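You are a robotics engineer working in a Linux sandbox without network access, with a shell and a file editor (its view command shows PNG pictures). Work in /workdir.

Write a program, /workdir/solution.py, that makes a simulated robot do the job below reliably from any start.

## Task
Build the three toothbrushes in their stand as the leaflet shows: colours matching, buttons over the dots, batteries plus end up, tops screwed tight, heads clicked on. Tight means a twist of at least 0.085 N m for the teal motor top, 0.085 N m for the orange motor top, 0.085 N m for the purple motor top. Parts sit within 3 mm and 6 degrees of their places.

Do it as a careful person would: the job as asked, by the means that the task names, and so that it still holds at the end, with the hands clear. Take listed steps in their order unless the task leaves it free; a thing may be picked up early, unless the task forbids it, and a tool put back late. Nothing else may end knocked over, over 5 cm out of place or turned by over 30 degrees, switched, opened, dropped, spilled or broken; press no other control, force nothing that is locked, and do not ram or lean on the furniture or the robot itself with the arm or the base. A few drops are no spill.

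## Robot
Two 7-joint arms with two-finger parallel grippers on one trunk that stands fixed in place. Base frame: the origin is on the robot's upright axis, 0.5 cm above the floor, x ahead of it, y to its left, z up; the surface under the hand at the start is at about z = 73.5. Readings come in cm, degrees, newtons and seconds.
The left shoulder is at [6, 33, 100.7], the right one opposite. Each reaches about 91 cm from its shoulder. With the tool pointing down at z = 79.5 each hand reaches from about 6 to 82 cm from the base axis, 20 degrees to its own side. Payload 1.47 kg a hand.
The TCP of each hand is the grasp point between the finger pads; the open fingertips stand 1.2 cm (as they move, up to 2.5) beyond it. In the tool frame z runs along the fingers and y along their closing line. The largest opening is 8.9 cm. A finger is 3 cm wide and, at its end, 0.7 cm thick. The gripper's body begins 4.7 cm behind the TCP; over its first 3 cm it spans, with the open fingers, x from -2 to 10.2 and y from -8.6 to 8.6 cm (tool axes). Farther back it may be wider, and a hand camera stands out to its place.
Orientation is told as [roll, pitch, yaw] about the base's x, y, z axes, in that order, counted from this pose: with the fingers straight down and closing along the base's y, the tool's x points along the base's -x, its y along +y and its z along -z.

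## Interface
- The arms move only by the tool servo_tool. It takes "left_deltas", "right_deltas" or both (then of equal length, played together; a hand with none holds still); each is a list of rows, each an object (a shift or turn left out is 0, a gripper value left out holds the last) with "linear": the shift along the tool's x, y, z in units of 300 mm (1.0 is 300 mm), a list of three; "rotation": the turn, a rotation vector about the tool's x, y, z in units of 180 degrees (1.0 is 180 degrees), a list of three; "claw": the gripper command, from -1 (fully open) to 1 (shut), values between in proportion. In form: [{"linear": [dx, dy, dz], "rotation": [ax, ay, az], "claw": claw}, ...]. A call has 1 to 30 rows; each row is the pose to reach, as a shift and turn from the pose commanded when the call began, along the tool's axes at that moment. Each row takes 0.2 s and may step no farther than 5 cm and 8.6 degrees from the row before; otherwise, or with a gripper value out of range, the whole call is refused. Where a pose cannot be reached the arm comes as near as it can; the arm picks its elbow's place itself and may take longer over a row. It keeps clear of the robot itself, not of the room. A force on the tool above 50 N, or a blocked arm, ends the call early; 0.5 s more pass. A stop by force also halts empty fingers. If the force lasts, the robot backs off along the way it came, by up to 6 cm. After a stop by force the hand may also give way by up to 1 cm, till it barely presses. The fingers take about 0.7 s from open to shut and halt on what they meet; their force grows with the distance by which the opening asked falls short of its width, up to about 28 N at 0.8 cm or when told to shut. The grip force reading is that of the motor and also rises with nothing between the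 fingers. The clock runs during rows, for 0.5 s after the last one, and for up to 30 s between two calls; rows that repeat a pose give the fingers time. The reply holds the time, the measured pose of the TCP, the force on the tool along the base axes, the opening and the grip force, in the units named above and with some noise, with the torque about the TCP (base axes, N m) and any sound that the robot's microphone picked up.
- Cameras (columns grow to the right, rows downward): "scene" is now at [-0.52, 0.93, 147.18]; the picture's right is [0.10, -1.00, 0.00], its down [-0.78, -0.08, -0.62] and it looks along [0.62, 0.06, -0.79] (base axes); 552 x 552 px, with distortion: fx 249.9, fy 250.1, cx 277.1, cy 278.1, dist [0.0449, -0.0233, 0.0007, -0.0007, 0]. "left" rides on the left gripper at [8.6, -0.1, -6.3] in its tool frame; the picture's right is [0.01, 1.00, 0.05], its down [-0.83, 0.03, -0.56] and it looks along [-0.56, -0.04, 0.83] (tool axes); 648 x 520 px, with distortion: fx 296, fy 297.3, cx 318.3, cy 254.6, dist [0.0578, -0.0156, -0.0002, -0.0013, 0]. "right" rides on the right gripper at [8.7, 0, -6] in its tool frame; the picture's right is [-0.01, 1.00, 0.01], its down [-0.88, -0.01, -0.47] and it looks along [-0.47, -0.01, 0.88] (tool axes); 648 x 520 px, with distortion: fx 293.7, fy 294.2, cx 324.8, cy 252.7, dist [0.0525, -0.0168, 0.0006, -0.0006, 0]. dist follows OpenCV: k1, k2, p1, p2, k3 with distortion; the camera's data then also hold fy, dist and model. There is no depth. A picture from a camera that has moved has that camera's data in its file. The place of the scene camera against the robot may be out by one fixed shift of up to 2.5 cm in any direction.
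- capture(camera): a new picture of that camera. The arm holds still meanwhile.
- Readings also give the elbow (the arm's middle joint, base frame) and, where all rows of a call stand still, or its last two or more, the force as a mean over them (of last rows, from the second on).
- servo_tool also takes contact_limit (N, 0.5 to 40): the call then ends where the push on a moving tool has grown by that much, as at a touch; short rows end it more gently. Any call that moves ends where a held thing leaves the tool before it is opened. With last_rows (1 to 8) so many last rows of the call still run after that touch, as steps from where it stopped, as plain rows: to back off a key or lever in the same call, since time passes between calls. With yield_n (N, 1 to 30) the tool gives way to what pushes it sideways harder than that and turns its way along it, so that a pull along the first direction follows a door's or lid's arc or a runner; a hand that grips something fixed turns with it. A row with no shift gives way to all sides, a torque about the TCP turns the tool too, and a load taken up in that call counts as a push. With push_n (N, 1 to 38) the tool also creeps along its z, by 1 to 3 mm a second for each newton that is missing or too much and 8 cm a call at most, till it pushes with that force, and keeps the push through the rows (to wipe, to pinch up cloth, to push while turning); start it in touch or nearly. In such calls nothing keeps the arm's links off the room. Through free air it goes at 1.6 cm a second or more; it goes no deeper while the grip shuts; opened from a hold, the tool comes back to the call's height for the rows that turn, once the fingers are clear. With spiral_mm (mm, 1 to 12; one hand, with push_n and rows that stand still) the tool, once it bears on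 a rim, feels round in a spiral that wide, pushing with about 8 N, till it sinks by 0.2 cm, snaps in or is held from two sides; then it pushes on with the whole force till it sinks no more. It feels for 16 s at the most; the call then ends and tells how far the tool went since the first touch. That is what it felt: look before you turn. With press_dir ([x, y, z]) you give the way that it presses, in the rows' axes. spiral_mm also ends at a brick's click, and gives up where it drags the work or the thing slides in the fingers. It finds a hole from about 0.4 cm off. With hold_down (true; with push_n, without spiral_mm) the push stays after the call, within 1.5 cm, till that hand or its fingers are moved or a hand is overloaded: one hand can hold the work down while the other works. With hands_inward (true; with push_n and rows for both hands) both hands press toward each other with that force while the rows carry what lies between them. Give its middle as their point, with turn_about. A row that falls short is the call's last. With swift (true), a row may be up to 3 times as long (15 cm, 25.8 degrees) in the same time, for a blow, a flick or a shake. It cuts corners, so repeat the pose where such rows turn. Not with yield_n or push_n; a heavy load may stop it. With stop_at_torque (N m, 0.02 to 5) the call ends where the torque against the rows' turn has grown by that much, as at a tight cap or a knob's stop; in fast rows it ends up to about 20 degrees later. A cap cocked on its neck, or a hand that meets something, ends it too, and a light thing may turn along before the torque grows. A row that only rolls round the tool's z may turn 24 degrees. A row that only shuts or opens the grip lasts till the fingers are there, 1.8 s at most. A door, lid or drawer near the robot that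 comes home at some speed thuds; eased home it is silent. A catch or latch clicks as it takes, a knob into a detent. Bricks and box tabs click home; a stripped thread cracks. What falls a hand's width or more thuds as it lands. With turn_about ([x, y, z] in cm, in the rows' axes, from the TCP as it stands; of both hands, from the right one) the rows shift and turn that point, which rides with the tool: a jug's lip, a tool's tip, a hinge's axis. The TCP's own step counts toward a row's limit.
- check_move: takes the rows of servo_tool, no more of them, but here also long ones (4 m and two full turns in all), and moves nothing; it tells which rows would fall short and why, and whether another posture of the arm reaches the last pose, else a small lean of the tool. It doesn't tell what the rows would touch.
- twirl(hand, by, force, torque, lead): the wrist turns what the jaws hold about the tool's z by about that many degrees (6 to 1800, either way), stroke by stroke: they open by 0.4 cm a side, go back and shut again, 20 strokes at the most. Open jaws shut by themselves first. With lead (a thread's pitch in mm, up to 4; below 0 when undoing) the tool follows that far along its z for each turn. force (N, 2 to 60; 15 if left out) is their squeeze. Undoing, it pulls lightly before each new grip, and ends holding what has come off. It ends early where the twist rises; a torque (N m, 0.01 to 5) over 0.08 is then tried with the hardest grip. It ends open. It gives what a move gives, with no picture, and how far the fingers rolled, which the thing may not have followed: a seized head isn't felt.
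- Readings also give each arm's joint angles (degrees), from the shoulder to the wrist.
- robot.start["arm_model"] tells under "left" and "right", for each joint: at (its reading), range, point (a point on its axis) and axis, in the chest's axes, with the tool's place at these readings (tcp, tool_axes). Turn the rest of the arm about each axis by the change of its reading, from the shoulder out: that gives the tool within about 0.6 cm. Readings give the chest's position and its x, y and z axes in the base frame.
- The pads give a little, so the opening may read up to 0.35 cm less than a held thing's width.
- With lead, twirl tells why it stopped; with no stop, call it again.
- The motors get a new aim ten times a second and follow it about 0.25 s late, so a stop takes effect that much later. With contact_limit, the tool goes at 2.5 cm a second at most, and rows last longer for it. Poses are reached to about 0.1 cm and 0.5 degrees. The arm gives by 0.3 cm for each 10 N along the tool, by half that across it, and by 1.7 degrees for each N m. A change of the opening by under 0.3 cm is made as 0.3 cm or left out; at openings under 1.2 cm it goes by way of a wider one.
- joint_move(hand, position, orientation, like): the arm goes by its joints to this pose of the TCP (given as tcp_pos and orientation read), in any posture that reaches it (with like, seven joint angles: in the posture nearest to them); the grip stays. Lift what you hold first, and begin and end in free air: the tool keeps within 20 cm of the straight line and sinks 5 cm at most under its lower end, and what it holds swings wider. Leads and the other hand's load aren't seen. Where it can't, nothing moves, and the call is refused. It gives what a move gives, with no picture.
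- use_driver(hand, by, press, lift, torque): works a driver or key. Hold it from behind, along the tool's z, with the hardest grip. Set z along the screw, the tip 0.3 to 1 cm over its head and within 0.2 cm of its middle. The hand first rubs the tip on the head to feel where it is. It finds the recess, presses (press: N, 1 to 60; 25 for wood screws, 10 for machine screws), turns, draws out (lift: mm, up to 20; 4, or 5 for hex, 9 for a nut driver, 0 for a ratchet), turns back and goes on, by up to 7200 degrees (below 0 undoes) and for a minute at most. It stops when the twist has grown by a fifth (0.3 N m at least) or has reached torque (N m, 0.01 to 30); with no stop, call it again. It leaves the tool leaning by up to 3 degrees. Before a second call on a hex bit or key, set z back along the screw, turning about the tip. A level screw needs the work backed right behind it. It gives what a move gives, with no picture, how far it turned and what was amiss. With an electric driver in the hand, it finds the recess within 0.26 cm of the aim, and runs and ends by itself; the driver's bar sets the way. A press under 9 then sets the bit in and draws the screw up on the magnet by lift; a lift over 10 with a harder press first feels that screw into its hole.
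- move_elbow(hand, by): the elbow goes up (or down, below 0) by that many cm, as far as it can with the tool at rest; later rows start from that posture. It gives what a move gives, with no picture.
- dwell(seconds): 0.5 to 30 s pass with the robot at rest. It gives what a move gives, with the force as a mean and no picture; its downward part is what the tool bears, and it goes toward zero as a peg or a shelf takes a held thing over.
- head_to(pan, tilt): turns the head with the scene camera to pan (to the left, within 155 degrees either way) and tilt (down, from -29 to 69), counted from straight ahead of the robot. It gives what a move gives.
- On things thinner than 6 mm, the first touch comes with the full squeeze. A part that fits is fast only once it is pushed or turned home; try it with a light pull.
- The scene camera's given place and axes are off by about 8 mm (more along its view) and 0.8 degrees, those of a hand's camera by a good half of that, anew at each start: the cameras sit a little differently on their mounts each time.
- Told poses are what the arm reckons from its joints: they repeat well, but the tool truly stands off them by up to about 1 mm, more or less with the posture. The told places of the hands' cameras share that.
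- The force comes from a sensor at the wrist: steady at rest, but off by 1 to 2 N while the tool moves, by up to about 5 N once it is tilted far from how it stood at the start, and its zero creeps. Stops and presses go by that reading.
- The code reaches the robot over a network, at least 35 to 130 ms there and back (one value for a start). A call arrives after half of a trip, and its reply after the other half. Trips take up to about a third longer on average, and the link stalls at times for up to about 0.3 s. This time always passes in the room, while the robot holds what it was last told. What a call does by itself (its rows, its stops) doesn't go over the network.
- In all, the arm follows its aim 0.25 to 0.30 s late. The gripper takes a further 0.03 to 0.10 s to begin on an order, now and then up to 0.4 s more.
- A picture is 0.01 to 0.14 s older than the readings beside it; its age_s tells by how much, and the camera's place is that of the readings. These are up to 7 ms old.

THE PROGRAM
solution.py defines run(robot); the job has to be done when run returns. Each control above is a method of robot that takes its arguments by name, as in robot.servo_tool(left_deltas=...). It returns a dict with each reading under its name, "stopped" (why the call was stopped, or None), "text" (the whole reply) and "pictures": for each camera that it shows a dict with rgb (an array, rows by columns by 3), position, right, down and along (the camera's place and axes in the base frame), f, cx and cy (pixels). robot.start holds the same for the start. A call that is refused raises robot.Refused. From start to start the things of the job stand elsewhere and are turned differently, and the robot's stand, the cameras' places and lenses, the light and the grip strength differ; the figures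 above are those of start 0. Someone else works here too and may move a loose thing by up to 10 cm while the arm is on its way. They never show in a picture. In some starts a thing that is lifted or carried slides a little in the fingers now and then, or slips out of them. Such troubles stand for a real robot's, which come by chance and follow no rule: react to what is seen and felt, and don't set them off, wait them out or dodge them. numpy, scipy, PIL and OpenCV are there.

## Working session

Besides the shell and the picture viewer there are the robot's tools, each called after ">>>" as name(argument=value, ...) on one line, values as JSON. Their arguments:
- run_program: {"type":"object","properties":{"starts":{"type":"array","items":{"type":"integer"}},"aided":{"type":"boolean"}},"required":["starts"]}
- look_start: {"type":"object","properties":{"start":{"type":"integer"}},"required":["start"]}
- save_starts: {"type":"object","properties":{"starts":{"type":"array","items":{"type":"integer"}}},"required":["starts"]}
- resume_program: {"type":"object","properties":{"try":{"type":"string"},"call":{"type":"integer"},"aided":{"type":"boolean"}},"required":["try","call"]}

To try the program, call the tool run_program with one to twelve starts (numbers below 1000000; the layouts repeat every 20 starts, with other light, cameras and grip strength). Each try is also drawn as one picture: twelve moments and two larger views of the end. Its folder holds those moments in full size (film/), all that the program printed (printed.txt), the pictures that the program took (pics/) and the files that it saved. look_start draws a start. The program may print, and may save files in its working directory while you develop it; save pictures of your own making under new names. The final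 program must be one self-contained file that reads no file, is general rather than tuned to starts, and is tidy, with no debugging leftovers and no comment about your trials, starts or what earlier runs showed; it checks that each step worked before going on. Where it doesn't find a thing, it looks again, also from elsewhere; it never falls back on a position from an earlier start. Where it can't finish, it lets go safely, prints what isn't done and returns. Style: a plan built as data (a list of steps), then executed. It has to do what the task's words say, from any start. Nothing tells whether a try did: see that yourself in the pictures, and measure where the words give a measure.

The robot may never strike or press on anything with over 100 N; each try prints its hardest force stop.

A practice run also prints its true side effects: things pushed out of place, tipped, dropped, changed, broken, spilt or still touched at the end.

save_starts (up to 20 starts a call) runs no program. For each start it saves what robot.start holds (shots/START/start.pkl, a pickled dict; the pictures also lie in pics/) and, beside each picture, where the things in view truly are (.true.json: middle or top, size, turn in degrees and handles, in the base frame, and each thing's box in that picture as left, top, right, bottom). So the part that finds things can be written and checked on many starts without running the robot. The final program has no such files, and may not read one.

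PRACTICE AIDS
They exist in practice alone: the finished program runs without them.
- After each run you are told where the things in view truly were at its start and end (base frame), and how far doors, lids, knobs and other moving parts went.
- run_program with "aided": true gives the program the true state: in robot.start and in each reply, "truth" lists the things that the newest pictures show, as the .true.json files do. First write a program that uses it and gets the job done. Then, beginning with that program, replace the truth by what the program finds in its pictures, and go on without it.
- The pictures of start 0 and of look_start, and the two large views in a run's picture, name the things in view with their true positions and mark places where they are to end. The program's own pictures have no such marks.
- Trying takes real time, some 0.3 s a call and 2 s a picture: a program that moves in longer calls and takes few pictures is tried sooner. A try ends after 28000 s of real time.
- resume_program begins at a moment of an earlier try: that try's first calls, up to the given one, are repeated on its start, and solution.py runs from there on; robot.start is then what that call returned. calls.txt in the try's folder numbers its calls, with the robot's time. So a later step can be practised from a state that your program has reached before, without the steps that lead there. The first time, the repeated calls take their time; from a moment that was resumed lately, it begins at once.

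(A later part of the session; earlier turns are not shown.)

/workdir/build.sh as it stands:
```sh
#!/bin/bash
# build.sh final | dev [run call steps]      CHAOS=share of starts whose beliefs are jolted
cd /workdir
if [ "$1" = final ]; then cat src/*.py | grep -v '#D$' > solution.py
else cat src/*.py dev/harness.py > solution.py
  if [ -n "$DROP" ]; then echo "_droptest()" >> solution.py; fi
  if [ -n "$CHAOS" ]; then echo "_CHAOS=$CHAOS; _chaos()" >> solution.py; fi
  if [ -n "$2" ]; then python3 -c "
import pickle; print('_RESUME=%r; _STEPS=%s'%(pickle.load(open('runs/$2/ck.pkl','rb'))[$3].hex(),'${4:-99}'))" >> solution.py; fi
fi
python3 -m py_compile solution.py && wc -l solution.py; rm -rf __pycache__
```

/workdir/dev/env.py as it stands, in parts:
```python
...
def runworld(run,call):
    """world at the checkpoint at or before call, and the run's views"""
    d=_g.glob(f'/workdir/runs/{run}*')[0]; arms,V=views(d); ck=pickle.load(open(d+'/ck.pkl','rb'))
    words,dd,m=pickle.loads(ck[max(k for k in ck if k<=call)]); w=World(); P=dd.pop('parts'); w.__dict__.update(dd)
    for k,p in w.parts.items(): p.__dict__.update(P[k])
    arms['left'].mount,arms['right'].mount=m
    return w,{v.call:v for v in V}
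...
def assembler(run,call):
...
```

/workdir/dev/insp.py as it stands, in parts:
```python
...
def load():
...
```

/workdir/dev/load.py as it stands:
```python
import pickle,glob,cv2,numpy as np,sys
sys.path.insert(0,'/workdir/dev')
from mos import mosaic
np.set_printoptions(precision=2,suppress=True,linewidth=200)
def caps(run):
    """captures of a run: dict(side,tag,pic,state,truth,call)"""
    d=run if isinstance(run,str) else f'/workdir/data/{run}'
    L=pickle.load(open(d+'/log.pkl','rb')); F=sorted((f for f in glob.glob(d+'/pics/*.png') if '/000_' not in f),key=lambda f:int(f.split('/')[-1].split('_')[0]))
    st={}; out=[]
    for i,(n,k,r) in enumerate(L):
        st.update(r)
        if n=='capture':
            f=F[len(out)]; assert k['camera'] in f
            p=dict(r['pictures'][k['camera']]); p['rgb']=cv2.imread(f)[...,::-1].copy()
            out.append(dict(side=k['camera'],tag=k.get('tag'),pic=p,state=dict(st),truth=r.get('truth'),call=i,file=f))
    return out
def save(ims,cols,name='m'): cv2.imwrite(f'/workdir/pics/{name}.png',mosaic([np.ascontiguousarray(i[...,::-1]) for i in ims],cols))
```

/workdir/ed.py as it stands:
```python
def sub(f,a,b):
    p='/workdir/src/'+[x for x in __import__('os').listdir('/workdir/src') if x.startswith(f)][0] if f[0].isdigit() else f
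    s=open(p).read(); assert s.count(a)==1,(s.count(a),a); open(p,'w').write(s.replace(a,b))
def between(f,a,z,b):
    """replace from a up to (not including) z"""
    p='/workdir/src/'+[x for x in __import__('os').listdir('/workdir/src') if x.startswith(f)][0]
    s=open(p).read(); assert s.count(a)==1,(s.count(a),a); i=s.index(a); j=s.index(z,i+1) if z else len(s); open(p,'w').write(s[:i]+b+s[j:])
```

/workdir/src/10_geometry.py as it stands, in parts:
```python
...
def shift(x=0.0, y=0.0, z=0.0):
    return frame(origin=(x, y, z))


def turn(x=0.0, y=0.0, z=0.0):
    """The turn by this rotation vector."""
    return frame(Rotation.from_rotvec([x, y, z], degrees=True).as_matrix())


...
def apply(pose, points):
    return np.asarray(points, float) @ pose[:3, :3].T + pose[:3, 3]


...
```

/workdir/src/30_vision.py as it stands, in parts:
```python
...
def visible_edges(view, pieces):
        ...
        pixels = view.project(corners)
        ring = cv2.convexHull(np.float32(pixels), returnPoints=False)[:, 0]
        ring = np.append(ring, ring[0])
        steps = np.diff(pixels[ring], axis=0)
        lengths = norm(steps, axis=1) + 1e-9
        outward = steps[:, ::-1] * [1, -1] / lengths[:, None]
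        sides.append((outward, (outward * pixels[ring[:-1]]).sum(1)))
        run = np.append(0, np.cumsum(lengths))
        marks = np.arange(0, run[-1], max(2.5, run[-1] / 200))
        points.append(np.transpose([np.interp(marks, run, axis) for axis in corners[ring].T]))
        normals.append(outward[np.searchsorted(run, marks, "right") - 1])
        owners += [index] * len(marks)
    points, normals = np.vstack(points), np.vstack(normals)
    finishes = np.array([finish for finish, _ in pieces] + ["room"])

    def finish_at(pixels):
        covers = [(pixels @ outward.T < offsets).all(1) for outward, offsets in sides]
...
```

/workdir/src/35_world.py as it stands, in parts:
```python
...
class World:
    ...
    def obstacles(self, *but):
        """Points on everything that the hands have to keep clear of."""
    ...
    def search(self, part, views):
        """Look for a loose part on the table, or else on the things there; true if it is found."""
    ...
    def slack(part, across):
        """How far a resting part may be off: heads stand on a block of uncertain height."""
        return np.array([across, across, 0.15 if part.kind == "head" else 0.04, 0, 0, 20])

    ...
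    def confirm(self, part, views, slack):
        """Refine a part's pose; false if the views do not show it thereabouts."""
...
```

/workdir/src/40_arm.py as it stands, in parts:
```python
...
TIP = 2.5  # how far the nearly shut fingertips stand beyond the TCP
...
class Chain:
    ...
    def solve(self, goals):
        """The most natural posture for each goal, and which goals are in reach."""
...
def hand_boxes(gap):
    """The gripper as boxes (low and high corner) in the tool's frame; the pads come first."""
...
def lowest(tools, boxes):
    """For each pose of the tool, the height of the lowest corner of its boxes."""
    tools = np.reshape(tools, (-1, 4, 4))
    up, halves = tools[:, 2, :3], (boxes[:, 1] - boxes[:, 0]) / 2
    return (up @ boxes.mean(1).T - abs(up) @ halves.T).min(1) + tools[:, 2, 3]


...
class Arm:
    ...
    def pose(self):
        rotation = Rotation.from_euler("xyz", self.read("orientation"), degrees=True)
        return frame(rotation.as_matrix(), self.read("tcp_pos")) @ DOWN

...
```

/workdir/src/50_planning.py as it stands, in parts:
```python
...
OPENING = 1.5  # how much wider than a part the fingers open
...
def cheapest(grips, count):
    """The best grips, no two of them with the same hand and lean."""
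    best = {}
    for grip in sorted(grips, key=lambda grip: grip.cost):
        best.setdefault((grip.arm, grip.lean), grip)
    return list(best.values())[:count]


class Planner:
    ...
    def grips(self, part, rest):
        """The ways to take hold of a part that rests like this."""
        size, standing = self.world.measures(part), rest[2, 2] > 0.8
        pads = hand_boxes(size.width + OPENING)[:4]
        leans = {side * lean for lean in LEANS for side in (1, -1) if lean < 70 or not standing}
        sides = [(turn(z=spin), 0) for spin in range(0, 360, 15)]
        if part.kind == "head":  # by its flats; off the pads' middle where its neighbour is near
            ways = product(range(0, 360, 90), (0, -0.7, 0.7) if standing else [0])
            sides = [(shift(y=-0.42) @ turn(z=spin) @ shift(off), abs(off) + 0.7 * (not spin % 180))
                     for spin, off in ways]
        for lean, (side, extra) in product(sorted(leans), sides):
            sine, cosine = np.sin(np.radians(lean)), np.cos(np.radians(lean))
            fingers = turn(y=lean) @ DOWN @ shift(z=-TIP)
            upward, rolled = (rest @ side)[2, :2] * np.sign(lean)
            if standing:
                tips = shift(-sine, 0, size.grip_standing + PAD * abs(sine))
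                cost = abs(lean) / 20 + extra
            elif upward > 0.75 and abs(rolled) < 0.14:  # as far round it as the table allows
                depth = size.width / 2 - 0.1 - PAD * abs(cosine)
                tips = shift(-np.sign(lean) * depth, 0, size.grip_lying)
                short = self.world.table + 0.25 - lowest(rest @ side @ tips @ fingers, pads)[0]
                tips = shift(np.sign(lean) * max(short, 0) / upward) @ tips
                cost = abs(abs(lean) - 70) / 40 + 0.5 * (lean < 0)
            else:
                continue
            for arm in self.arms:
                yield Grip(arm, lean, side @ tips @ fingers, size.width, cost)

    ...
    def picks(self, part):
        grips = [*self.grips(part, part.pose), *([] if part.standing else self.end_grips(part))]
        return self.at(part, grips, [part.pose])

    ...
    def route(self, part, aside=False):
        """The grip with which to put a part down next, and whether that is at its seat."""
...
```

```bash
cd /workdir && grep -n "except" -B6 -A4 src/90_run.py; python3 - <<'E'
from ed import *
sub('30','marks = np.arange(0, run[-1], max(2.5, run[-1] / 200))','marks = np.linspace(0, run[-1], min(1 + int(run[-1] / 2.5), 200), endpoint=False)')
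E
./dg 030_start178 942 1120 190; ./dg 030_start169 991 1054 190; ./py - <<'E'
from env import *
ims=[]
for run,c in (('030_start178',1010),('030_start178',1119),('030_start169',1053)):
    w,V=runworld(run,c)
    ks=[k for k in sorted(V) if k<=c][-2:]
    print(ks)
    ims+= [V[k].rgb for k in ks]
save(ims,2)
E
```

```text
42-    for repeat in range(ATTEMPTS):
43-        try:
44-            if repeat:
45-                assembler.free_hands()
46-            step.action(assembler, *step.arguments)
47-            return True
48:        except (Setback, ValueError, RuntimeError, cv2.error) as setback:
49-            dbg('SETBACK', setback)  #D
50-            print(f"Could not {step.words}: {setback}.")
51-    return False
52-
[942 1451s] FUMBLE purple head [-0.31  7.99 -0.  ]
[942 1451s] SETBACK fumbled
[995 1507s] search purple head 0 12 0.70 ERR[ 0.09  0.64 -1.29] yaw 75.6 tilt 91.0/66
[1005 1525s] confirm purple head 2 0.44 0.58 ASKEW moved [ 1.27  2.37 -1.32] [ 0.17  6.75 -7.02] ERR[ 1.25  2.59 -3.02] yaw 79.4 tilt 97.6/66
[1005 1525s] route purple head [(54.2, 'right', -55, False, array([ 38.  , -17.58]))]
[1010 1535s] there purple head False 0.00 ERR[ 1.25  2.59 -3.02] yaw 79.4 tilt 97.6/66
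[1010 1535s] SETBACK the purple head has moved
[1031 1562s] confirm purple head 2 0.47 0.52 ASKEW moved [-0.31 -0.28  0.1 ] [ -8.26 -21.33 -14.46] ERR[ 0.54  1.51 -1.51] yaw -126.2 tilt 74.8/66
[1031 1562s] search purple head 0 2 0.72 ERR[-0.03  0.93 -1.09] yaw -16.4 tilt 84.0/66
[1041 1580s] confirm purple head 2 0.52 0.52  moved [-0.01 -0.02  0.02] [-0.   -0.   -0.02] ERR[-0.04  0.91 -1.07] yaw -16.4 tilt 84.0/66
[1041 1580s] search purple head 0 2 0.71 ERR[-0.02  0.92 -1.09] yaw -16.3 tilt 84.0/66
[1051 1598s] confirm purple head 2 0.51 0.54 ASKEW moved [-5.78  3.29 -1.69] [  8.21  -1.75 172.25] ERR[ 1.03  2.24 -3.12] yaw 156.2 tilt 89.6/66
[1051 1598s] search purple head 0 2 0.69 ERR[ 0.22  1.51 -1.25] yaw 67.2 tilt 91.0/66
[1058 1610s] confirm purple head 2 0.02 0.03 ASKEW moved [-2.13 -0.78 -1.98] [-9.98 43.77  1.58] ERR[-1.7   4.61 11.56] yaw -28.1 tilt 44.9/66
[1058 1610s] SETBACK the purple head is not to be seen
[1109 1663s] search purple head 0 12 0.71 ERR[ 0.01  0.17 -1.1 ] yaw 169.6 tilt 84.0/66
[1119 1681s] confirm purple head 2 0.36 0.76 ASKEW moved [ 6.86 -0.36 -0.02] [ -27.11    2.84 -168.  ] ERR[-0.02 -0.01 -0.01] yaw -0.7 tilt 65.7/66
[1119 1681s] SETBACK no hand can take the purple head
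[991 1549s] FUMBLE purple head [-3.68  7.04 -0.  ]
[991 1549s] SETBACK fumbled
[1044 1604s] search purple head 0 12 0.71 
[1053 1622s] confirm purple head 2 0.74 0.87 ASKEW moved [-0.51 -0.13  1.44] [-11.76  -6.43  -5.05] ERR[-0.07  0.03  0.07] yaw -31.1 tilt 104.4/104
[1053 1622s] SETBACK no hand can take the purple head
[1005, 1010]
[1114, 1119]
[1048, 1053]
```

View /workdir/pics/m.png

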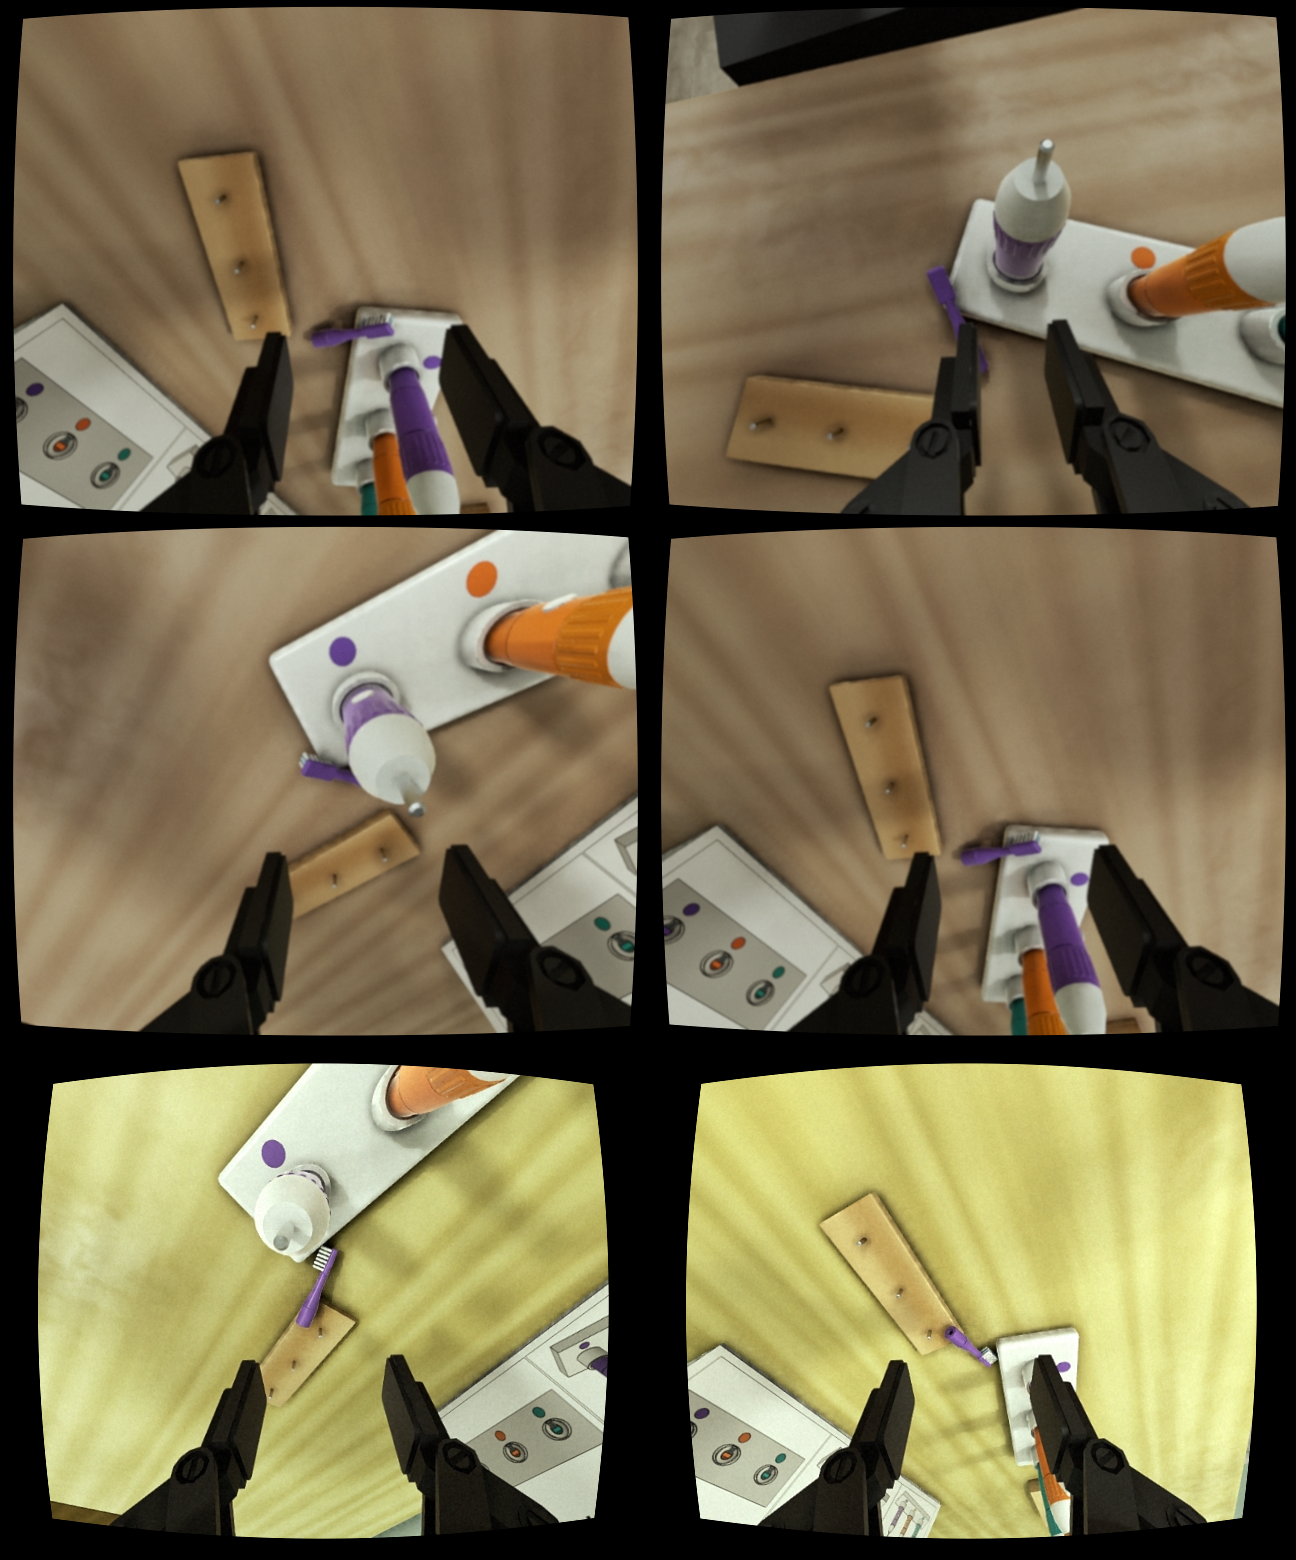

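```bash
cd /workdir && python3 - <<'E'
from ed import *
sub('90','except (Setback, ValueError, RuntimeError, cv2.error) as setback:','except Exception as setback:  # whatever it was, the hands must not stay in the work')
sub('50','''        if part.kind == "head":  # by its flats; off the pads' middle where its neighbour is near
            ways = product(range(0, 360, 90), (0, -0.7, 0.7) if standing else [0])
            sides = [(shift(y=-0.42) @ turn(z=spin) @ shift(off), abs(off) + 0.7 * (not spin % 180))
                     for spin, off in ways]
''','''        if part.kind == "head":  # by its flats; where things are near, off centre or by its foot
            sides = [(side @ shift(z=along), -along)
                     for side, _ in sides for along in (-3, -4.2) if not standing]
            for spin, off in product(range(0, 360, 90), (0, -0.7, 0.7) if standing else [0]):
                sides.append((shift(y=-0.42) @ turn(z=spin) @ shift(off),
                              abs(off) + 0.7 * (spin % 180 == 0)))
''')
E
cat > dev/h2.py <<'E'
from env import *
import os
CASES=(('028_start147',866,'purple'),('028_start154',1068,'teal'),('030_start178',1119,'purple'),('030_start169',1053,'purple'))
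for run,c,col in CASES:
    A,w,L=assembler(run,c); part=w.parts['head',col]; f=f'/tmp/h2_{run}.npy'
    if not os.path.exists(f):
        _,V=runworld(run,c); ks=[k for k in sorted(V) if k<=c]
        sweep=[V[k] for k in ks[-14:-2]]; close=[V[k] for k in ks[-2:]]
        w.search(part,sweep); w.confirm(part,close,w.slack(part,.5)); np.save(f,part.pose); del V,sweep,close
    part.pose=np.load(f); print(run,part.pose[2].round(2),round(w.table,2))
    P=A.planner; picks=P.picks(part)
    print(' picks',len(picks),[(g.arm.side[0],g.lean,float(apply(g.grasp,[0,0,TIP])[2].round(1)),float(round(g.cost,1))) for g in cheapest(picks,6)])
    try: g,s=P.route(part); print(' route',g.arm.side,g.lean,apply(g.grasp,[0,0,TIP])[2].round(1),g.pose[2,2].round(2),round(g.cost,1))
    except Setback as e: print(e)
E
./py h2.py
```

```text
028_start147 [-0.98 -0.   -0.21 76.26] 74.37
 picks 24 [('l', -75, 4.3, 0.9), ('r', -75, 4.3, 0.9), ('r', 98, 4.3, 1.3), ('r', -85, 4.3, 1.4), ('r', 110, 4.3, 1.6), ('r', -65, 4.3, 1.7)]
 route left -75 4.3 -0.02 0.9
028_start154 [ 0.02  0.95 -0.31 76.79] 74.39
 picks 7 [('r', -55, 4.3, 1.1), ('r', -65, 4.3, 1.2), ('r', -45, 4.3, 1.4), ('r', 75, 4.3, 2.2), ('r', -75, 4.3, 2.7), ('r', 85, 4.3, 3.7)]
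 route right -45 4.3 1.0 1.4
030_start178 [-0.03  0.91  0.41 74.95] 74.38
 picks 0 []
no hand can take the purple brush's head
030_start169 [ 0.97  0.01 -0.26 75.94] 73.66
 picks 8 [('r', -110, 0.2, 2.4), ('r', 125, 0.2, 2.4), ('r', -98, 0.2, 2.8), ('r', -125, 0.2, 2.9)]
 route right -110 0.2 -0.02 2.4
```

```bash
cd /workdir && ./py - <<'E'
from env import *
run,c,col='030_start178',1119,'purple'
A,w,L=assembler(run,c); part=w.parts['head',col]; part.pose=np.load(f'/tmp/h2_{run}.npy'); P=A.planner
G=[g for g in P.grips(part,part.pose) if g.arm.side=='right']; ob=w.obstacles(part)
R=[]
for g in G:
    t=part.pose@g.grasp; B=hand_boxes(g.width+OPENING)
    m,h=B.mean(1),(B[:,1]-B[:,0])/2; near=apply(inv(t),ob); d=norm(np.maximum(abs(near[:,None]-m)-h,0),axis=2); i,j=np.unravel_index(d.argmin(),d.shape)
    R.append((round(float(d.min()),2),g.lean,float(apply(g.grasp,[0,0,TIP])[2].round(1)),int(j),(ob[i]-[0,0,w.table]).round(1).tolist(),float((lowest(t,B[:4])[0]-w.table).round(2)),bool(g.arm.chain.solve([t])[1][0])))
for r in sorted(R,reverse=True)[:10]: print(r)
print(part.pose[:3,3],apply(part.pose,[0,0,7]))
E
```

```text
(0.29, 110, 1.6, 5, [53.3, -34.4, 2.7], 0.25, False)
(0.28, -110, 1.6, 11, [67.4, -32.9, 2.2], 0.25, True)
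(0.23, 15, 4.6, 4, [44.8, -28.0, 6.6], 1.73, False)
(0.23, -15, 4.6, 5, [44.8, -28.0, 6.6], 1.73, True)
(0.2, 110, 4.6, 0, [46.6, -30.0, 1.6], 0.96, False)
(0.2, -110, 4.6, 1, [46.6, -30.0, 1.6], 0.96, True)
(0.17, 125, 4.6, 0, [48.3, -29.7, 1.6], 1.03, False)
(0.17, -125, 4.6, 1, [48.3, -29.7, 1.6], 1.03, True)
(0.15, 98, 1.6, 0, [48.3, -29.7, 1.6], 0.25, False)
(0.15, -98, 1.6, 1, [48.3, -29.7, 1.6], 0.25, True)
[ 50.72 -31.48  74.95] [ 44.36 -31.93  77.85]
```

```bash
cd /workdir && ./build.sh final && awk 'length>100' solution.py; grep -n "dbg\|versus\|#D\|truth\|open(" solution.py; diff data/final_029.py solution.py; rm -rf runs/02[0-7]_*/pics runs/02[0-7]_*/film
```

```text
1823 solution.py
276c276
<         marks = np.arange(0, run[-1], max(2.5, run[-1] / 200))
---
>         marks = np.linspace(0, run[-1], min(1 + int(run[-1] / 2.5), 200), endpoint=False)
798c798,800
<             matches += [self.match(part, part.pose @ shift(z=z), views, ASKEW) for z in (0, -1, 1)]
---
>             reverse = part.pose @ shift(z=self.measures(part).length) @ turn(y=180)
>             matches += [self.match(part, pose @ shift(z=z), views, ASKEW)
>                         for pose, z in product((part.pose, reverse), (0, -1, 1))]
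1239,1242c1241,1246
<         if part.kind == "head":  # by its flats; off the pads' middle where its neighbour is near
<             ways = product(range(0, 360, 90), (0, -0.7, 0.7) if standing else [0])
<             sides = [(shift(y=-0.42) @ turn(z=spin) @ shift(off), abs(off) + 0.7 * (not spin % 180))
<                      for spin, off in ways]
---
>         if part.kind == "head":  # by its flats; where things are near, off centre or by its foot
>             sides = [(side @ shift(z=along), -along)
>                      for side, _ in sides for along in (-3, -4.2) if not standing]
>             for spin, off in product(range(0, 360, 90), (0, -0.7, 0.7) if standing else [0]):
>                 sides.append((shift(y=-0.42) @ turn(z=spin) @ shift(off),
>                               abs(off) + 0.7 * (spin % 180 == 0)))
1328a1333
>         lying = shift(z=0.25) @ lying  # room for fingertips that reach far round it
1800c1805
<         except (Setback, ValueError, RuntimeError, cv2.error) as setback:
---
>         except Exception as setback:  # whatever it was, the hands must not stay in the work
```

>>> run_program(starts=[212,213,214,215,216,217,218,219,1020,2041,3062,4083], aided=false)

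```text
start 212: the program ran to its end; ended at 1401 s after 909 calls; force stops 0; side effects: none; picture: runs/031_start212/film.png
truly, at the start (base frame, cm): toothbrush stand middle [51.8, -1.4, 75.3], turned -96.0 degrees; teal toothbrush handle middle [32.8, 0.7, 77.3], turned -66.0 degrees; toothbrush battery middle [67.5, 20.2, 76.0], turned -65.0 degrees; orange toothbrush handle middle [40.3, 1.2, 77.3], turned -71.0 degrees; toothbrush battery middle [35.5, 25.0, 76.0], turned -123.0 degrees; purple toothbrush handle middle [64.9, 6.8, 77.3], turned -8.0 degrees; toothbrush battery middle [53.8, 32.2, 76.0], turned -47.0 degrees; teal motor top middle [58.7, -15.5, 74.6], turned 140.0 degrees; teal brush head middle [58.9, -27.2, 78.2], turned -114.0 degrees; orange motor top middle [46.1, -43.4, 74.6], turned 68.0 degrees; orange brush head middle [58.4, -36.1, 78.2], turned -95.0 degrees; purple motor top middle [37.9, -6.0, 74.6], turned 157.0 degrees; purple brush head middle [59.4, -30.5, 78.2], turned -55.0 degrees; battery block middle [59.4, 23.9, 76.0], turned -107.0 degrees; peg block middle [58.1, -32.7, 74.6], turned -91.0 degrees
truly, at the end (base frame, cm): toothbrush stand middle [51.8, -1.4, 75.3], turned -96.0 degrees; teal toothbrush handle middle [52.9, 6.3, 79.0], turned -95.0 degrees; orange toothbrush handle middle [39.7, 0.0, 74.7], turned -155.0 degrees; purple toothbrush handle middle [51.4, -9.3, 79.0], turned -96.0 degrees; teal motor top middle [52.9, 6.3, 84.9], turned -96.0 degrees; teal brush head middle [52.7, 6.4, 89.9], turned -95.0 degrees; orange motor top middle [37.2, 5.4, 74.7], turned 24.0 degrees; orange brush head middle [39.8, 14.1, 77.0], turned -135.0 degrees; purple motor top middle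 [51.4, -9.3, 84.9], turned 19.0 degrees; purple brush head middle [59.4, -30.5, 78.2], turned -55.0 degrees; peg block middle [58.1, -32.7, 74.6], turned -91.0 degrees; battery block middle [59.4, 23.9, 76.0], turned -107.0 degrees
Could not set the orange brush's head on: the orange brush's head did not go down to its seat.
Could not set the orange brush's head on: the seat of the orange brush's head has moved.
Could not set the orange brush's head on: the seat of the orange brush's head has moved.
Could not set the orange brush's head on: the seat of the orange brush's head has moved.
Not done: set the orange brush's head on; click the orange brush's head home; set the purple brush's head on; click the purple brush's head home; see that the button of the teal brush's handle is still over its dot; see that the button of the orange brush's handle is still over its dot; see that the button of the purple brush's handle is still over its dot

start 213: the program ran to its end; ended at 1231 s after 808 calls; force stops 0; side effects: none; picture: runs/031_start213/film.png
truly, at the start (base frame, cm): toothbrush stand middle [49.6, -0.9, 76.2], turned 118.0 degrees; teal toothbrush handle middle [33.6, 22.6, 78.3], turned -104.0 degrees; toothbrush battery middle [38.1, 20.5, 77.0], turned -38.0 degrees; orange toothbrush handle middle [66.6, 3.7, 78.3], turned 90.0 degrees; toothbrush battery middle [45.5, 17.8, 77.0], turned 107.0 degrees; purple toothbrush handle middle [69.9, 21.6, 78.3], turned 158.0 degrees; toothbrush battery middle [53.6, 30.6, 77.0], turned 26.0 degrees; teal motor top middle [39.1, -20.1, 75.6], turned -148.0 degrees; teal brush head middle [72.8, -27.3, 79.2], turned -74.0 degrees; orange motor top middle [59.6, -38.1, 75.6],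 turned -159.0 degrees; orange brush head middle [69.7, -22.5, 79.2], turned -87.0 degrees; purple motor top middle [41.0, -27.7, 75.6], turned -128.0 degrees; purple brush head middle [71.6, -33.4, 79.2], turned -87.0 degrees; battery block middle [55.5, 20.2, 75.3], turned -60.0 degrees
truly, at the end (base frame, cm): toothbrush stand middle [49.6, -0.9, 76.2], turned 118.0 degrees; teal toothbrush handle middle [53.0, -8.2, 80.0], turned 118.0 degrees; orange toothbrush handle middle [49.2, -1.1, 80.0], turned 117.0 degrees; toothbrush battery middle [49.3, -1.1, 82.6], turned 118.0 degrees; purple toothbrush handle middle [45.5, 5.9, 80.0], turned 117.0 degrees; toothbrush battery middle [45.5, 5.9, 82.6], turned 21.0 degrees; teal motor top middle [53.0, -8.2, 86.0], turned -162.0 degrees; teal brush head middle [53.2, -8.1, 91.0], turned 118.0 degrees; orange motor top middle [49.2, -1.1, 86.0], turned -3.0 degrees; orange brush head middle [49.4, -1.0, 91.0], turned 118.0 degrees; purple motor top middle [45.5, 5.9, 86.0], turned 0.0 degrees; purple brush head middle [45.7, 6.0, 91.0], turned 118.0 degrees; battery block middle [55.5, 20.2, 75.3], turned -60.0 degrees
All done.

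start 214: the program ran to its end; ended at 1322 s after 806 calls; force stops 0; side effects: none; picture: runs/031_start214/film.png
truly, at the start (base frame, cm): toothbrush stand middle [67.2, -14.8, 76.1], turned -155.0 degrees; teal toothbrush handle middle [50.9, 25.2, 78.0], turned -20.0 degrees; toothbrush battery middle [44.1, -7.7, 76.8], turned -120.0 degrees; orange toothbrush handle middle [54.9, 24.4, 78.0], turned 97.0 degrees; toothbrush battery middle [58.7, 8.3, 76.8], turned -122.0 degrees; purple toothbrush handle middle [41.8, 1.7, 78.0], turned -81.0 degrees; toothbrush battery middle [57.8, 14.9, 76.8], turned 96.0 degrees; teal motor top middle [46.8, -20.3, 75.5], turned -111.0 degrees; teal brush head middle [71.4, -40.9, 78.8], turned -54.0 degrees; orange motor top middle [66.3, -24.8, 75.5], turned 180.0 degrees; orange brush head middle [67.1, -36.9, 78.8], turned -57.0 degrees; purple motor top middle [56.8, -27.6, 75.5], turned 148.0 degrees; purple brush head middle [66.3, -31.1, 78.8], turned -61.0 degrees; peg block middle [68.5, -36.9, 75.5], turned -61.0 degrees; battery block middle [70.0, 20.4, 75.2], turned -141.0 degrees
truly, at the end (base frame, cm): toothbrush stand middle [67.2, -14.8, 76.1], turned -155.0 degrees; teal toothbrush handle middle [74.0, -12.2, 79.5], turned -156.0 degrees; orange toothbrush handle middle [67.4, -15.2, 79.5], turned -155.0 degrees; toothbrush battery middle [74.0, -12.2, 81.9], turned -159.0 degrees; purple toothbrush handle middle [60.8, -18.2, 79.5], turned -155.0 degrees; toothbrush battery middle [60.8, -18.2, 81.9], turned 117.0 degrees; teal motor top middle [74.0, -12.2, 85.0], turned 11.0 degrees; teal brush head middle [73.9, -12.0, 89.6], turned -156.0 degrees; orange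 motor top middle [67.4, -15.2, 85.0], turned -14.0 degrees; orange brush head middle [67.3, -15.0, 89.6], turned -155.0 degrees; purple motor top middle [60.8, -18.2, 85.0], turned 70.0 degrees; purple brush head middle [60.7, -18.0, 89.6], turned -156.0 degrees
All done.

start 215: the program ran to its end; ended at 1249 s after 803 calls; force stops 0; side effects: none; picture: runs/031_start215/film.png
truly, at the start (base frame, cm): toothbrush stand middle [46.8, 7.5, 75.2], turned -1.0 degrees; teal toothbrush handle middle [37.9, 22.6, 77.1], turned -74.0 degrees; toothbrush battery middle [42.6, 29.6, 75.9], turned -121.0 degrees; orange toothbrush handle middle [34.7, 42.1, 77.1], turned -93.0 degrees; toothbrush battery middle [58.3, 39.3, 75.9], turned -49.0 degrees; purple toothbrush handle middle [40.1, 36.7, 77.1], turned 43.0 degrees; toothbrush battery middle [58.5, 23.3, 75.9], turned 120.0 degrees; teal motor top middle [44.5, -7.7, 74.6], turned 8.0 degrees; teal brush head middle [44.1, -20.2, 78.0], turned -48.0 degrees; orange motor top middle [56.6, -14.2, 74.6], turned -172.0 degrees; orange brush head middle [45.2, -22.7, 78.0], turned -27.0 degrees; purple motor top middle [59.1, -20.5, 74.6], turned 39.0 degrees; purple brush head middle [39.1, -19.6, 78.0], turned -26.0 degrees; battery block middle [51.6, 30.8, 74.4], turned -80.0 degrees; peg block middle [42.6, -21.1, 74.7], turned -40.0 degrees; leaflet middle [77.6, 14.6, 86.8], turned -73.0 degrees
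truly, at the end (base frame, cm): toothbrush stand middle [46.8, 7.4, 75.2], turned -1.0 degrees; teal toothbrush handle middle [39.6, 8.0, 78.6], turned -1.0 degrees; orange toothbrush handle middle [46.9, 7.8, 78.6], turned -2.0 degrees; purple toothbrush handle middle [54.0, 7.6, 78.6], turned 0.0 degrees; teal motor top middle [39.6, 8.0, 84.0], turned 150.0 degrees; teal brush head middle [39.5, 7.8, 88.6], turned -3.0 degrees; orange motor top middle [46.9, 7.8, 84.0], turned 15.0 degrees; orange brush head middle [46.8, 7.6, 88.6], turned -1.0 degrees; purple motor top middle [54.0, 7.6, 84.0], turned -149.0 degrees; purple brush head middle [54.0, 7.4, 88.6], turned -1.0 degrees; battery block middle [51.6, 30.8, 74.4], turned -80.0 degrees; peg block middle [42.6, -21.1, 74.7], turned -40.0 degrees
Could not put the purple brush's battery in, plus end up: the purple brush's battery slipped out of the fingers.
All done.

start 216: the program ran to its end; ended at 1298 s after 776 calls; force stops 0; side effects: none; picture: runs/031_start216/film.png
truly, at the start (base frame, cm): toothbrush stand middle [62.7, -0.9, 75.2], turned -60.0 degrees; teal toothbrush handle middle [40.7, 27.7, 76.9], turned 154.0 degrees; toothbrush battery middle [40.5, 15.2, 75.8], turned -16.0 degrees; orange toothbrush handle middle [42.7, 19.7, 76.9], turned 46.0 degrees; toothbrush battery middle [52.3, 11.3, 75.8], turned 13.0 degrees; purple toothbrush handle middle [63.4, 32.9, 76.9], turned -91.0 degrees; toothbrush battery middle [33.5, 26.4, 75.8], turned 89.0 degrees; teal motor top middle [55.7, -47.7, 74.6], turned -152.0 degrees; teal brush head middle [43.4, -14.7, 77.8], turned -50.0 degrees; orange motor top middle [66.0, -25.2, 74.6], turned 97.0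 degrees; orange brush head middle [47.6, -21.3, 77.8], turned -28.0 degrees; purple motor top middle [46.7, 1.1, 74.6], turned 166.0 degrees; purple brush head middle [50.7, -23.5, 77.8], turned -71.0 degrees; peg block middle [48.4, -19.9, 74.7], turned -64.0 degrees; battery block middle [57.5, 25.2, 75.8], turned -40.0 degrees
truly, at the end (base frame, cm): toothbrush stand middle [62.8, -0.9, 75.2], turned -60.0 degrees; teal toothbrush handle middle [59.6, 5.3, 78.4], turned -60.0 degrees; orange toothbrush handle middle [63.1, -0.7, 78.4], turned -60.0 degrees; purple toothbrush handle middle [66.6, -6.7, 78.4], turned -60.0 degrees; teal motor top middle [59.6, 5.3, 83.7], turned -41.0 degrees; teal brush head middle [59.4, 5.2, 88.0], turned -60.0 degrees; orange motor top middle [63.1, -0.7, 83.7], turned -58.0 degrees; orange brush head middle [62.9, -0.8, 88.0], turned -60.0 degrees; purple motor top middle [66.6, -6.7, 83.7], turned -46.0 degrees; purple brush head middle [66.4, -6.8, 88.0], turned -62.0 degrees; battery block middle [57.5, 25.2, 75.8], turned -40.0 degrees; peg block middle [48.4, -19.9, 74.7], turned -64.0 degrees
All done.

start 217: the program ran to its end; ended at 1255 s after 813 calls; force stops 0; side effects: none; picture: runs/031_start217/film.png
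truly, at the start (base frame, cm): toothbrush stand middle [46.0, 7.0, 76.0], turned 175.0 degrees; teal toothbrush handle middle [47.6, -17.3, 77.8], turned -145.0 degrees; toothbrush battery middle [66.4, 32.8, 76.7], turned 12.0 degrees; orange toothbrush handle middle [49.2, 36.8, 77.8], turned -59.0 degrees; toothbrush battery middle [68.8, -6.9, 76.7], turned 126.0 degrees; purple toothbrush handle middle [33.2, 19.5, 77.8], turned -104.0 degrees; toothbrush battery middle [43.0, -1.0, 76.7], turned -132.0 degrees; teal motor top middle [53.5, -2.7, 75.5], turned 96.0 degrees; teal brush head middle [55.4, -21.7, 78.7], turned -73.0 degrees; orange motor top middle [33.7, -14.8, 75.4], turned -136.0 degrees; orange brush head middle [59.8, -24.6, 78.7], turned -55.0 degrees; purple motor top middle [41.5, -23.1, 75.5], turned 106.0 degrees; purple brush head middle [63.4, -30.9, 78.7], turned -29.0 degrees; peg block middle [60.8, -25.6, 75.5], turned -55.0 degrees; battery block middle [61.3, 24.9, 75.2], turned -37.0 degrees
truly, at the end (base frame, cm): toothbrush stand middle [46.0, 7.0, 76.0], turned 175.0 degrees; teal toothbrush handle middle [52.9, 6.0, 79.3], turned 175.0 degrees; orange toothbrush handle middle [46.0, 6.6, 79.3], turned 175.0 degrees; purple toothbrush handle middle [39.0, 7.3, 79.3], turned 176.0 degrees; teal motor top middle [52.9, 6.0, 84.6], turned 156.0 degrees; teal brush head middle [53.0, 6.2, 89.0], turned 175.0 degrees; orange motor top middle [46.0, 6.6, 84.6], turned 158.0 degrees; orange brush head middle [46.0, 6.9, 89.0], turned 175.0 degrees; purple motor top middle [39.0, 7.3, 84.6], turned 144.0 degrees; purple brush head middle [39.0, 7.5, 89.0], turned 175.0 degrees; peg block middle [60.8, -25.6, 75.5], turned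 -55.0 degrees; battery block middle [61.3, 24.9, 75.2], turned -37.0 degrees
All done.

start 218: the program ran to its end; ended at 1364 s after 828 calls; force stops 0; side effects: none; picture: runs/031_start218/film.png
truly, at the start (base frame, cm): toothbrush stand middle [49.8, -20.4, 76.2], turned -125.0 degrees; teal toothbrush handle middle [64.4, -13.8, 78.2], turned -91.0 degrees; toothbrush battery middle [62.5, -2.7, 77.0], turned 79.0 degrees; orange toothbrush handle middle [41.8, 25.2, 78.2], turned 5.0 degrees; toothbrush battery middle [51.5, -3.0, 77.0], turned 171.0 degrees; purple toothbrush handle middle [35.1, 10.7, 78.2], turned 123.0 degrees; toothbrush battery middle [64.9, 3.8, 77.0], turned 85.0 degrees; teal motor top middle [61.4, -33.0, 75.6], turned 66.0 degrees; teal brush head middle [52.9, -34.5, 79.2], turned -77.0 degrees; orange motor top middle [35.7, -36.6, 75.6], turned 175.0 degrees; orange brush head middle [48.1, -42.9, 79.2], turned -118.0 degrees; purple motor top middle [33.1, -23.3, 75.6], turned -48.0 degrees; purple brush head middle [51.1, -39.5, 79.2], turned -84.0 degrees; peg block middle [51.3, -40.5, 75.7], turned -115.0 degrees; battery block middle [50.8, 9.7, 75.3], turned -105.0 degrees; leaflet middle [77.3, -24.3, 87.6], turned -94.0 degrees
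truly, at the end (base frame, cm): toothbrush stand middle [49.8, -20.3, 76.2], turned -126.0 degrees; teal toothbrush handle middle [54.7, -14.2, 79.9], turned -125.0 degrees; orange toothbrush handle middle [50.1, -20.5, 79.9], turned -126.0 degrees; toothbrush battery middle [45.6, -26.8, 82.4], turned 121.0 degrees; purple toothbrush handle middle [45.6, -26.9, 79.9], turned -124.0 degrees; toothbrush battery middle [50.2, -20.5, 82.4], turned 134.0 degrees; teal motor top middle [54.7, -14.2, 85.8], turned -142.0 degrees; teal brush head middle [54.5, -14.1, 90.6], turned -126.0 degrees; orange motor top middle [50.1, -20.5, 85.8], turned -124.0 degrees; orange brush head middle [50.0, -20.4, 90.6], turned -126.0 degrees; purple motor top middle [45.6, -26.9, 85.8], turned -146.0 degrees; purple brush head middle [45.5, -26.8, 90.6], turned -126.0 degrees; peg block middle [51.3, -40.5, 75.7], turned -115.0 degrees
All done.

start 219: the program ran to its end; ended at 1627 s after 1004 calls; force stops 0; side effects: none; picture: runs/031_start219/film.png
truly, at the start (base frame, cm): toothbrush stand middle [71.8, -5.1, 75.1], turned 12.0 degrees; teal toothbrush handle middle [78.3, 11.9, 77.0], turned 84.0 degrees; toothbrush battery middle [49.6, 18.5, 75.9], turned 108.0 degrees; orange toothbrush handle middle [52.3, 5.1, 77.0], turned -167.0 degrees; toothbrush battery middle [52.2, 26.3, 75.9], turned -19.0 degrees; purple toothbrush handle middle [70.7, 12.7, 77.0], turned -179.0 degrees; toothbrush battery middle [57.6, 19.8, 75.9], turned 167.0 degrees; teal motor top middle [55.6, -26.2, 74.5], turned 52.0 degrees; teal brush head middle [65.8, -23.9, 78.0], turned -99.0 degrees; orange motor top middle [51.2, -16.0, 74.5], turned -128.0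 degrees; orange brush head middle [68.7, -21.4, 78.0], turned -116.0 degrees; purple motor top middle [64.2, -34.8, 74.5], turned -107.0 degrees; purple brush head middle [71.5, -16.3, 78.0], turned -123.0 degrees; peg block middle [69.7, -19.2, 74.6], turned -117.0 degrees
truly, at the end (base frame, cm): toothbrush stand middle [71.8, -5.0, 75.1], turned 12.0 degrees; teal toothbrush handle middle [64.4, -6.1, 78.7], turned 10.0 degrees; orange toothbrush handle middle [71.8, -4.6, 78.7], turned 11.0 degrees; purple toothbrush handle middle [79.1, -3.1, 78.7], turned 12.0 degrees; teal motor top middle [64.4, -6.1, 84.4], turned -61.0 degrees; teal brush head middle [64.4, -6.4, 89.1], turned 12.0 degrees; orange motor top middle [71.8, -4.6, 84.4], turned -90.0 degrees; orange brush head middle [71.8, -4.8, 89.1], turned 12.0 degrees; purple motor top middle [79.1, -3.1, 84.4], turned -37.0 degrees; purple brush head middle [79.2, -3.3, 89.1], turned 11.0 degrees
Could not set the purple brush's head on: the purple brush's head slipped out of the fingers.
All done.

start 1020: the program ran to its end; ended at 1303 s after 764 calls; force stops 0; side effects: none; picture: runs/031_start1020/film.png
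truly, at the start (base frame, cm): toothbrush stand middle [58.6, 8.7, 75.3], turned -81.0 degrees; teal toothbrush handle middle [43.6, 8.9, 77.1], turned 4.0 degrees; toothbrush battery middle [61.6, 34.9, 76.0], turned -151.0 degrees; orange toothbrush handle middle [68.9, 23.9, 77.1], turned -70.0 degrees; toothbrush battery middle [67.5, 42.7, 76.0], turned 0.0 degrees; purple toothbrush handle middle [37.8, 19.2, 77.1], turned 69.0 degrees; toothbrush battery middle [70.6, 6.8, 76.0], turned -31.0 degrees; teal motor top middle [75.4, -26.8, 74.6], turned 76.0 degrees; teal brush head middle [63.1, -15.0, 78.0], turned -80.0 degrees; orange motor top middle [70.0, 16.1, 74.7], turned 131.0 degrees; orange brush head middle [63.4, -10.0, 78.0], turned -90.0 degrees; purple motor top middle [55.6, -28.7, 74.7], turned -143.0 degrees; purple brush head middle [65.0, -21.3, 78.0], turned -99.0 degrees; battery block middle [54.0, 34.7, 74.4], turned -73.0 degrees; peg block middle [63.9, -15.7, 74.7], turned -85.0 degrees
truly, at the end (base frame, cm): toothbrush stand middle [58.6, 8.7, 75.3], turned -82.0 degrees; teal toothbrush handle middle [57.9, 16.0, 78.7], turned -80.0 degrees; orange toothbrush handle middle [58.9, 8.7, 78.7], turned -81.0 degrees; purple toothbrush handle middle [60.1, 1.5, 78.7], turned -81.0 degrees; teal motor top middle [57.9, 16.0, 84.2], turned 55.0 degrees; teal brush head middle [57.7, 15.9, 88.8], turned -81.0 degrees; orange motor top middle [58.9, 8.7, 84.2], turned 80.0 degrees; orange brush head middle [58.7, 8.7, 88.8], turned -82.0 degrees; purple motor top middle [60.1, 1.5, 84.2], turned 110.0 degrees; purple brush head middle [59.8, 1.5, 88.8], turned -81.0 degrees; battery block middle [54.0, 34.7, 74.4], turned -73.0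 degrees
All done.

start 2041: the program ran to its end; ended at 1201 s after 775 calls; force stops 0; side effects: none; picture: runs/031_start2041/film.png
truly, at the start (base frame, cm): toothbrush stand middle [56.6, 14.8, 76.3], turned 167.0 degrees; teal toothbrush handle middle [45.9, 35.9, 78.2], turned -178.0 degrees; toothbrush battery middle [54.4, 46.2, 77.0], turned 26.0 degrees; orange toothbrush handle middle [69.2, 27.3, 78.2], turned 119.0 degrees; toothbrush battery middle [37.7, 19.9, 77.0], turned 50.0 degrees; purple toothbrush handle middle [42.0, -4.6, 78.2], turned -76.0 degrees; toothbrush battery middle [40.4, 27.2, 77.0], turned 9.0 degrees; teal motor top middle [60.1, 5.2, 75.7], turned -105.0 degrees; teal brush head middle [48.3, -18.1, 79.1], turned -102.0 degrees; orange motor top middle [49.8, -4.5, 75.7], turned 166.0 degrees; orange brush head middle [46.5, -26.6, 79.1], turned -106.0 degrees; purple motor top middle [66.4, -33.3, 75.7], turned 47.0 degrees; purple brush head middle [45.2, -23.4, 79.1], turned -107.0 degrees; battery block middle [55.5, 33.6, 75.4], turned -100.0 degrees; peg block middle [46.6, -21.7, 75.7], turned -110.0 degrees
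truly, at the end (base frame, cm): toothbrush stand middle [56.6, 14.8, 76.3], turned 167.0 degrees; teal toothbrush handle middle [63.8, 12.7, 79.8], turned 168.0 degrees; orange toothbrush handle middle [56.6, 14.4, 79.8], turned 167.0 degrees; purple toothbrush handle middle [49.3, 16.1, 79.8], turned 168.0 degrees; teal motor top middle [63.8, 12.7, 85.4], turned -31.0 degrees; teal brush head middle [63.9, 12.9, 90.1], turned 167.0 degrees; orange motor top middle [56.6, 14.4, 85.4], turned 149.0 degrees; orange brush head middle [56.6, 14.6, 90.2], turned 167.0 degrees; purple motor top middle [49.3, 16.1, 85.4], turned 149.0 degrees; purple brush head middle [49.4, 16.3, 90.1], turned 167.0 degrees; battery block middle [55.5, 33.6, 75.4], turned -100.0 degrees; peg block middle [46.6, -21.7, 75.7], turned -110.0 degrees
All done.

start 3062: the program ran to its end; ended at 1298 s after 805 calls; force stops 0; side effects: none; picture: runs/031_start3062/film.png
truly, at the start (base frame, cm): toothbrush stand middle [56.9, -9.4, 75.0], turned 178.0 degrees; teal toothbrush handle middle [33.1, -3.5, 76.8], turned -103.0 degrees; toothbrush battery middle [40.2, 6.6, 75.7], turned -43.0 degrees; orange toothbrush handle middle [41.3, -26.9, 76.8], turned -54.0 degrees; toothbrush battery middle [38.7, -5.8, 75.7], turned 120.0 degrees; purple toothbrush handle middle [58.8, 23.8, 76.8], turned -54.0 degrees; toothbrush battery middle [54.1, 21.3, 75.7], turned -39.0 degrees; teal motor top middle [58.4, -42.2, 74.3], turned 82.0 degrees; teal brush head middle [46.5, -42.6, 77.8], turned -114.0 degrees; orange motor top middle [51.1, -28.1, 74.3], turned 176.0 degrees; orange brush head middle [44.7, -45.4, 77.8], turned -101.0 degrees; purple motor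 top middle [47.9, -56.7, 74.3], turned 136.0 degrees; purple brush head middle [47.2, -35.4, 77.8], turned -91.0 degrees; battery block middle [55.1, 6.5, 74.1], turned 135.0 degrees; peg block middle [47.4, -40.4, 74.5], turned -103.0 degrees
truly, at the end (base frame, cm): toothbrush stand middle [56.9, -9.4, 75.0], turned 177.0 degrees; orange toothbrush handle middle [56.9, -9.7, 78.4], turned 178.0 degrees; toothbrush battery middle [49.5, -9.4, 80.8], turned 111.0 degrees; purple toothbrush handle middle [49.5, -9.4, 78.4], turned 178.0 degrees; teal motor top middle [64.4, -10.1, 84.0], turned 62.0 degrees; teal brush head middle [64.4, -9.9, 88.7], turned 179.0 degrees; orange motor top middle [56.9, -9.7, 84.0], turned 48.0 degrees; orange brush head middle [56.9, -9.5, 88.7], turned 177.0 degrees; purple motor top middle [49.5, -9.4, 84.0], turned 74.0 degrees; purple brush head middle [49.5, -9.2, 88.7], turned 177.0 degrees; peg block middle [47.4, -40.4, 74.5], turned -103.0 degrees
All done.

start 4083: the program ran to its end; ended at 1270 s after 831 calls; force stops 0; side effects: none; picture: runs/031_start4083/film.png
truly, at the start (base frame, cm): toothbrush stand middle [53.3, -8.6, 75.1], turned -14.0 degrees; teal toothbrush handle middle [52.0, 13.5, 76.8], turned -5.0 degrees; toothbrush battery middle [77.3, 26.4, 75.7], turned 139.0 degrees; orange toothbrush handle middle [48.1, 34.2, 76.8], turned 156.0 degrees; toothbrush battery middle [45.7, 19.0, 75.7], turned -175.0 degrees; purple toothbrush handle middle [76.2, 22.0, 76.8], turned -155.0 degrees; toothbrush battery middle [71.4, 10.8, 75.7], turned 158.0 degrees; teal motor top middle [39.6, -35.0, 74.4], turned 174.0 degrees; teal brush head middle [60.9, -21.0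, 77.7], turned -126.0 degrees; orange motor top middle [45.0, -28.3, 74.5], turned 148.0 degrees; orange brush head middle [59.6, -25.0, 77.7], turned -128.0 degrees; purple motor top middle [76.5, -11.7, 74.5], turned 142.0 degrees; purple brush head middle [55.7, -28.7, 77.7], turned -127.0 degrees; battery block middle [65.7, 21.7, 74.2], turned -54.0 degrees; peg block middle [58.8, -27.0, 74.5], turned -123.0 degrees
truly, at the end (base frame, cm): toothbrush stand middle [53.3, -8.6, 75.1], turned -14.0 degrees; teal toothbrush handle middle [46.5, -6.5, 78.4], turned -15.0 degrees; orange toothbrush handle middle [53.3, -8.3, 78.4], turned -14.0 degrees; purple toothbrush handle middle [60.2, -10.0, 78.4], turned -14.0 degrees; teal motor top middle [46.5, -6.5, 83.7], turned 140.0 degrees; teal brush head middle [46.4, -6.7, 88.1], turned -15.0 degrees; orange motor top middle [53.3, -8.3, 83.7], turned 154.0 degrees; orange brush head middle [53.3, -8.5, 88.1], turned -15.0 degrees; purple motor top middle [60.2, -10.0, 83.7], turned -151.0 degrees; purple brush head middle [60.2, -10.2, 88.1], turned -15.0 degrees; peg block middle [58.8, -27.0, 74.5], turned -123.0 degrees
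Could not stand the orange brush's handle in its socket: the arm stopped (left hand): the held thing left the tool; the commanded pose is now the measured one.
All done.
```

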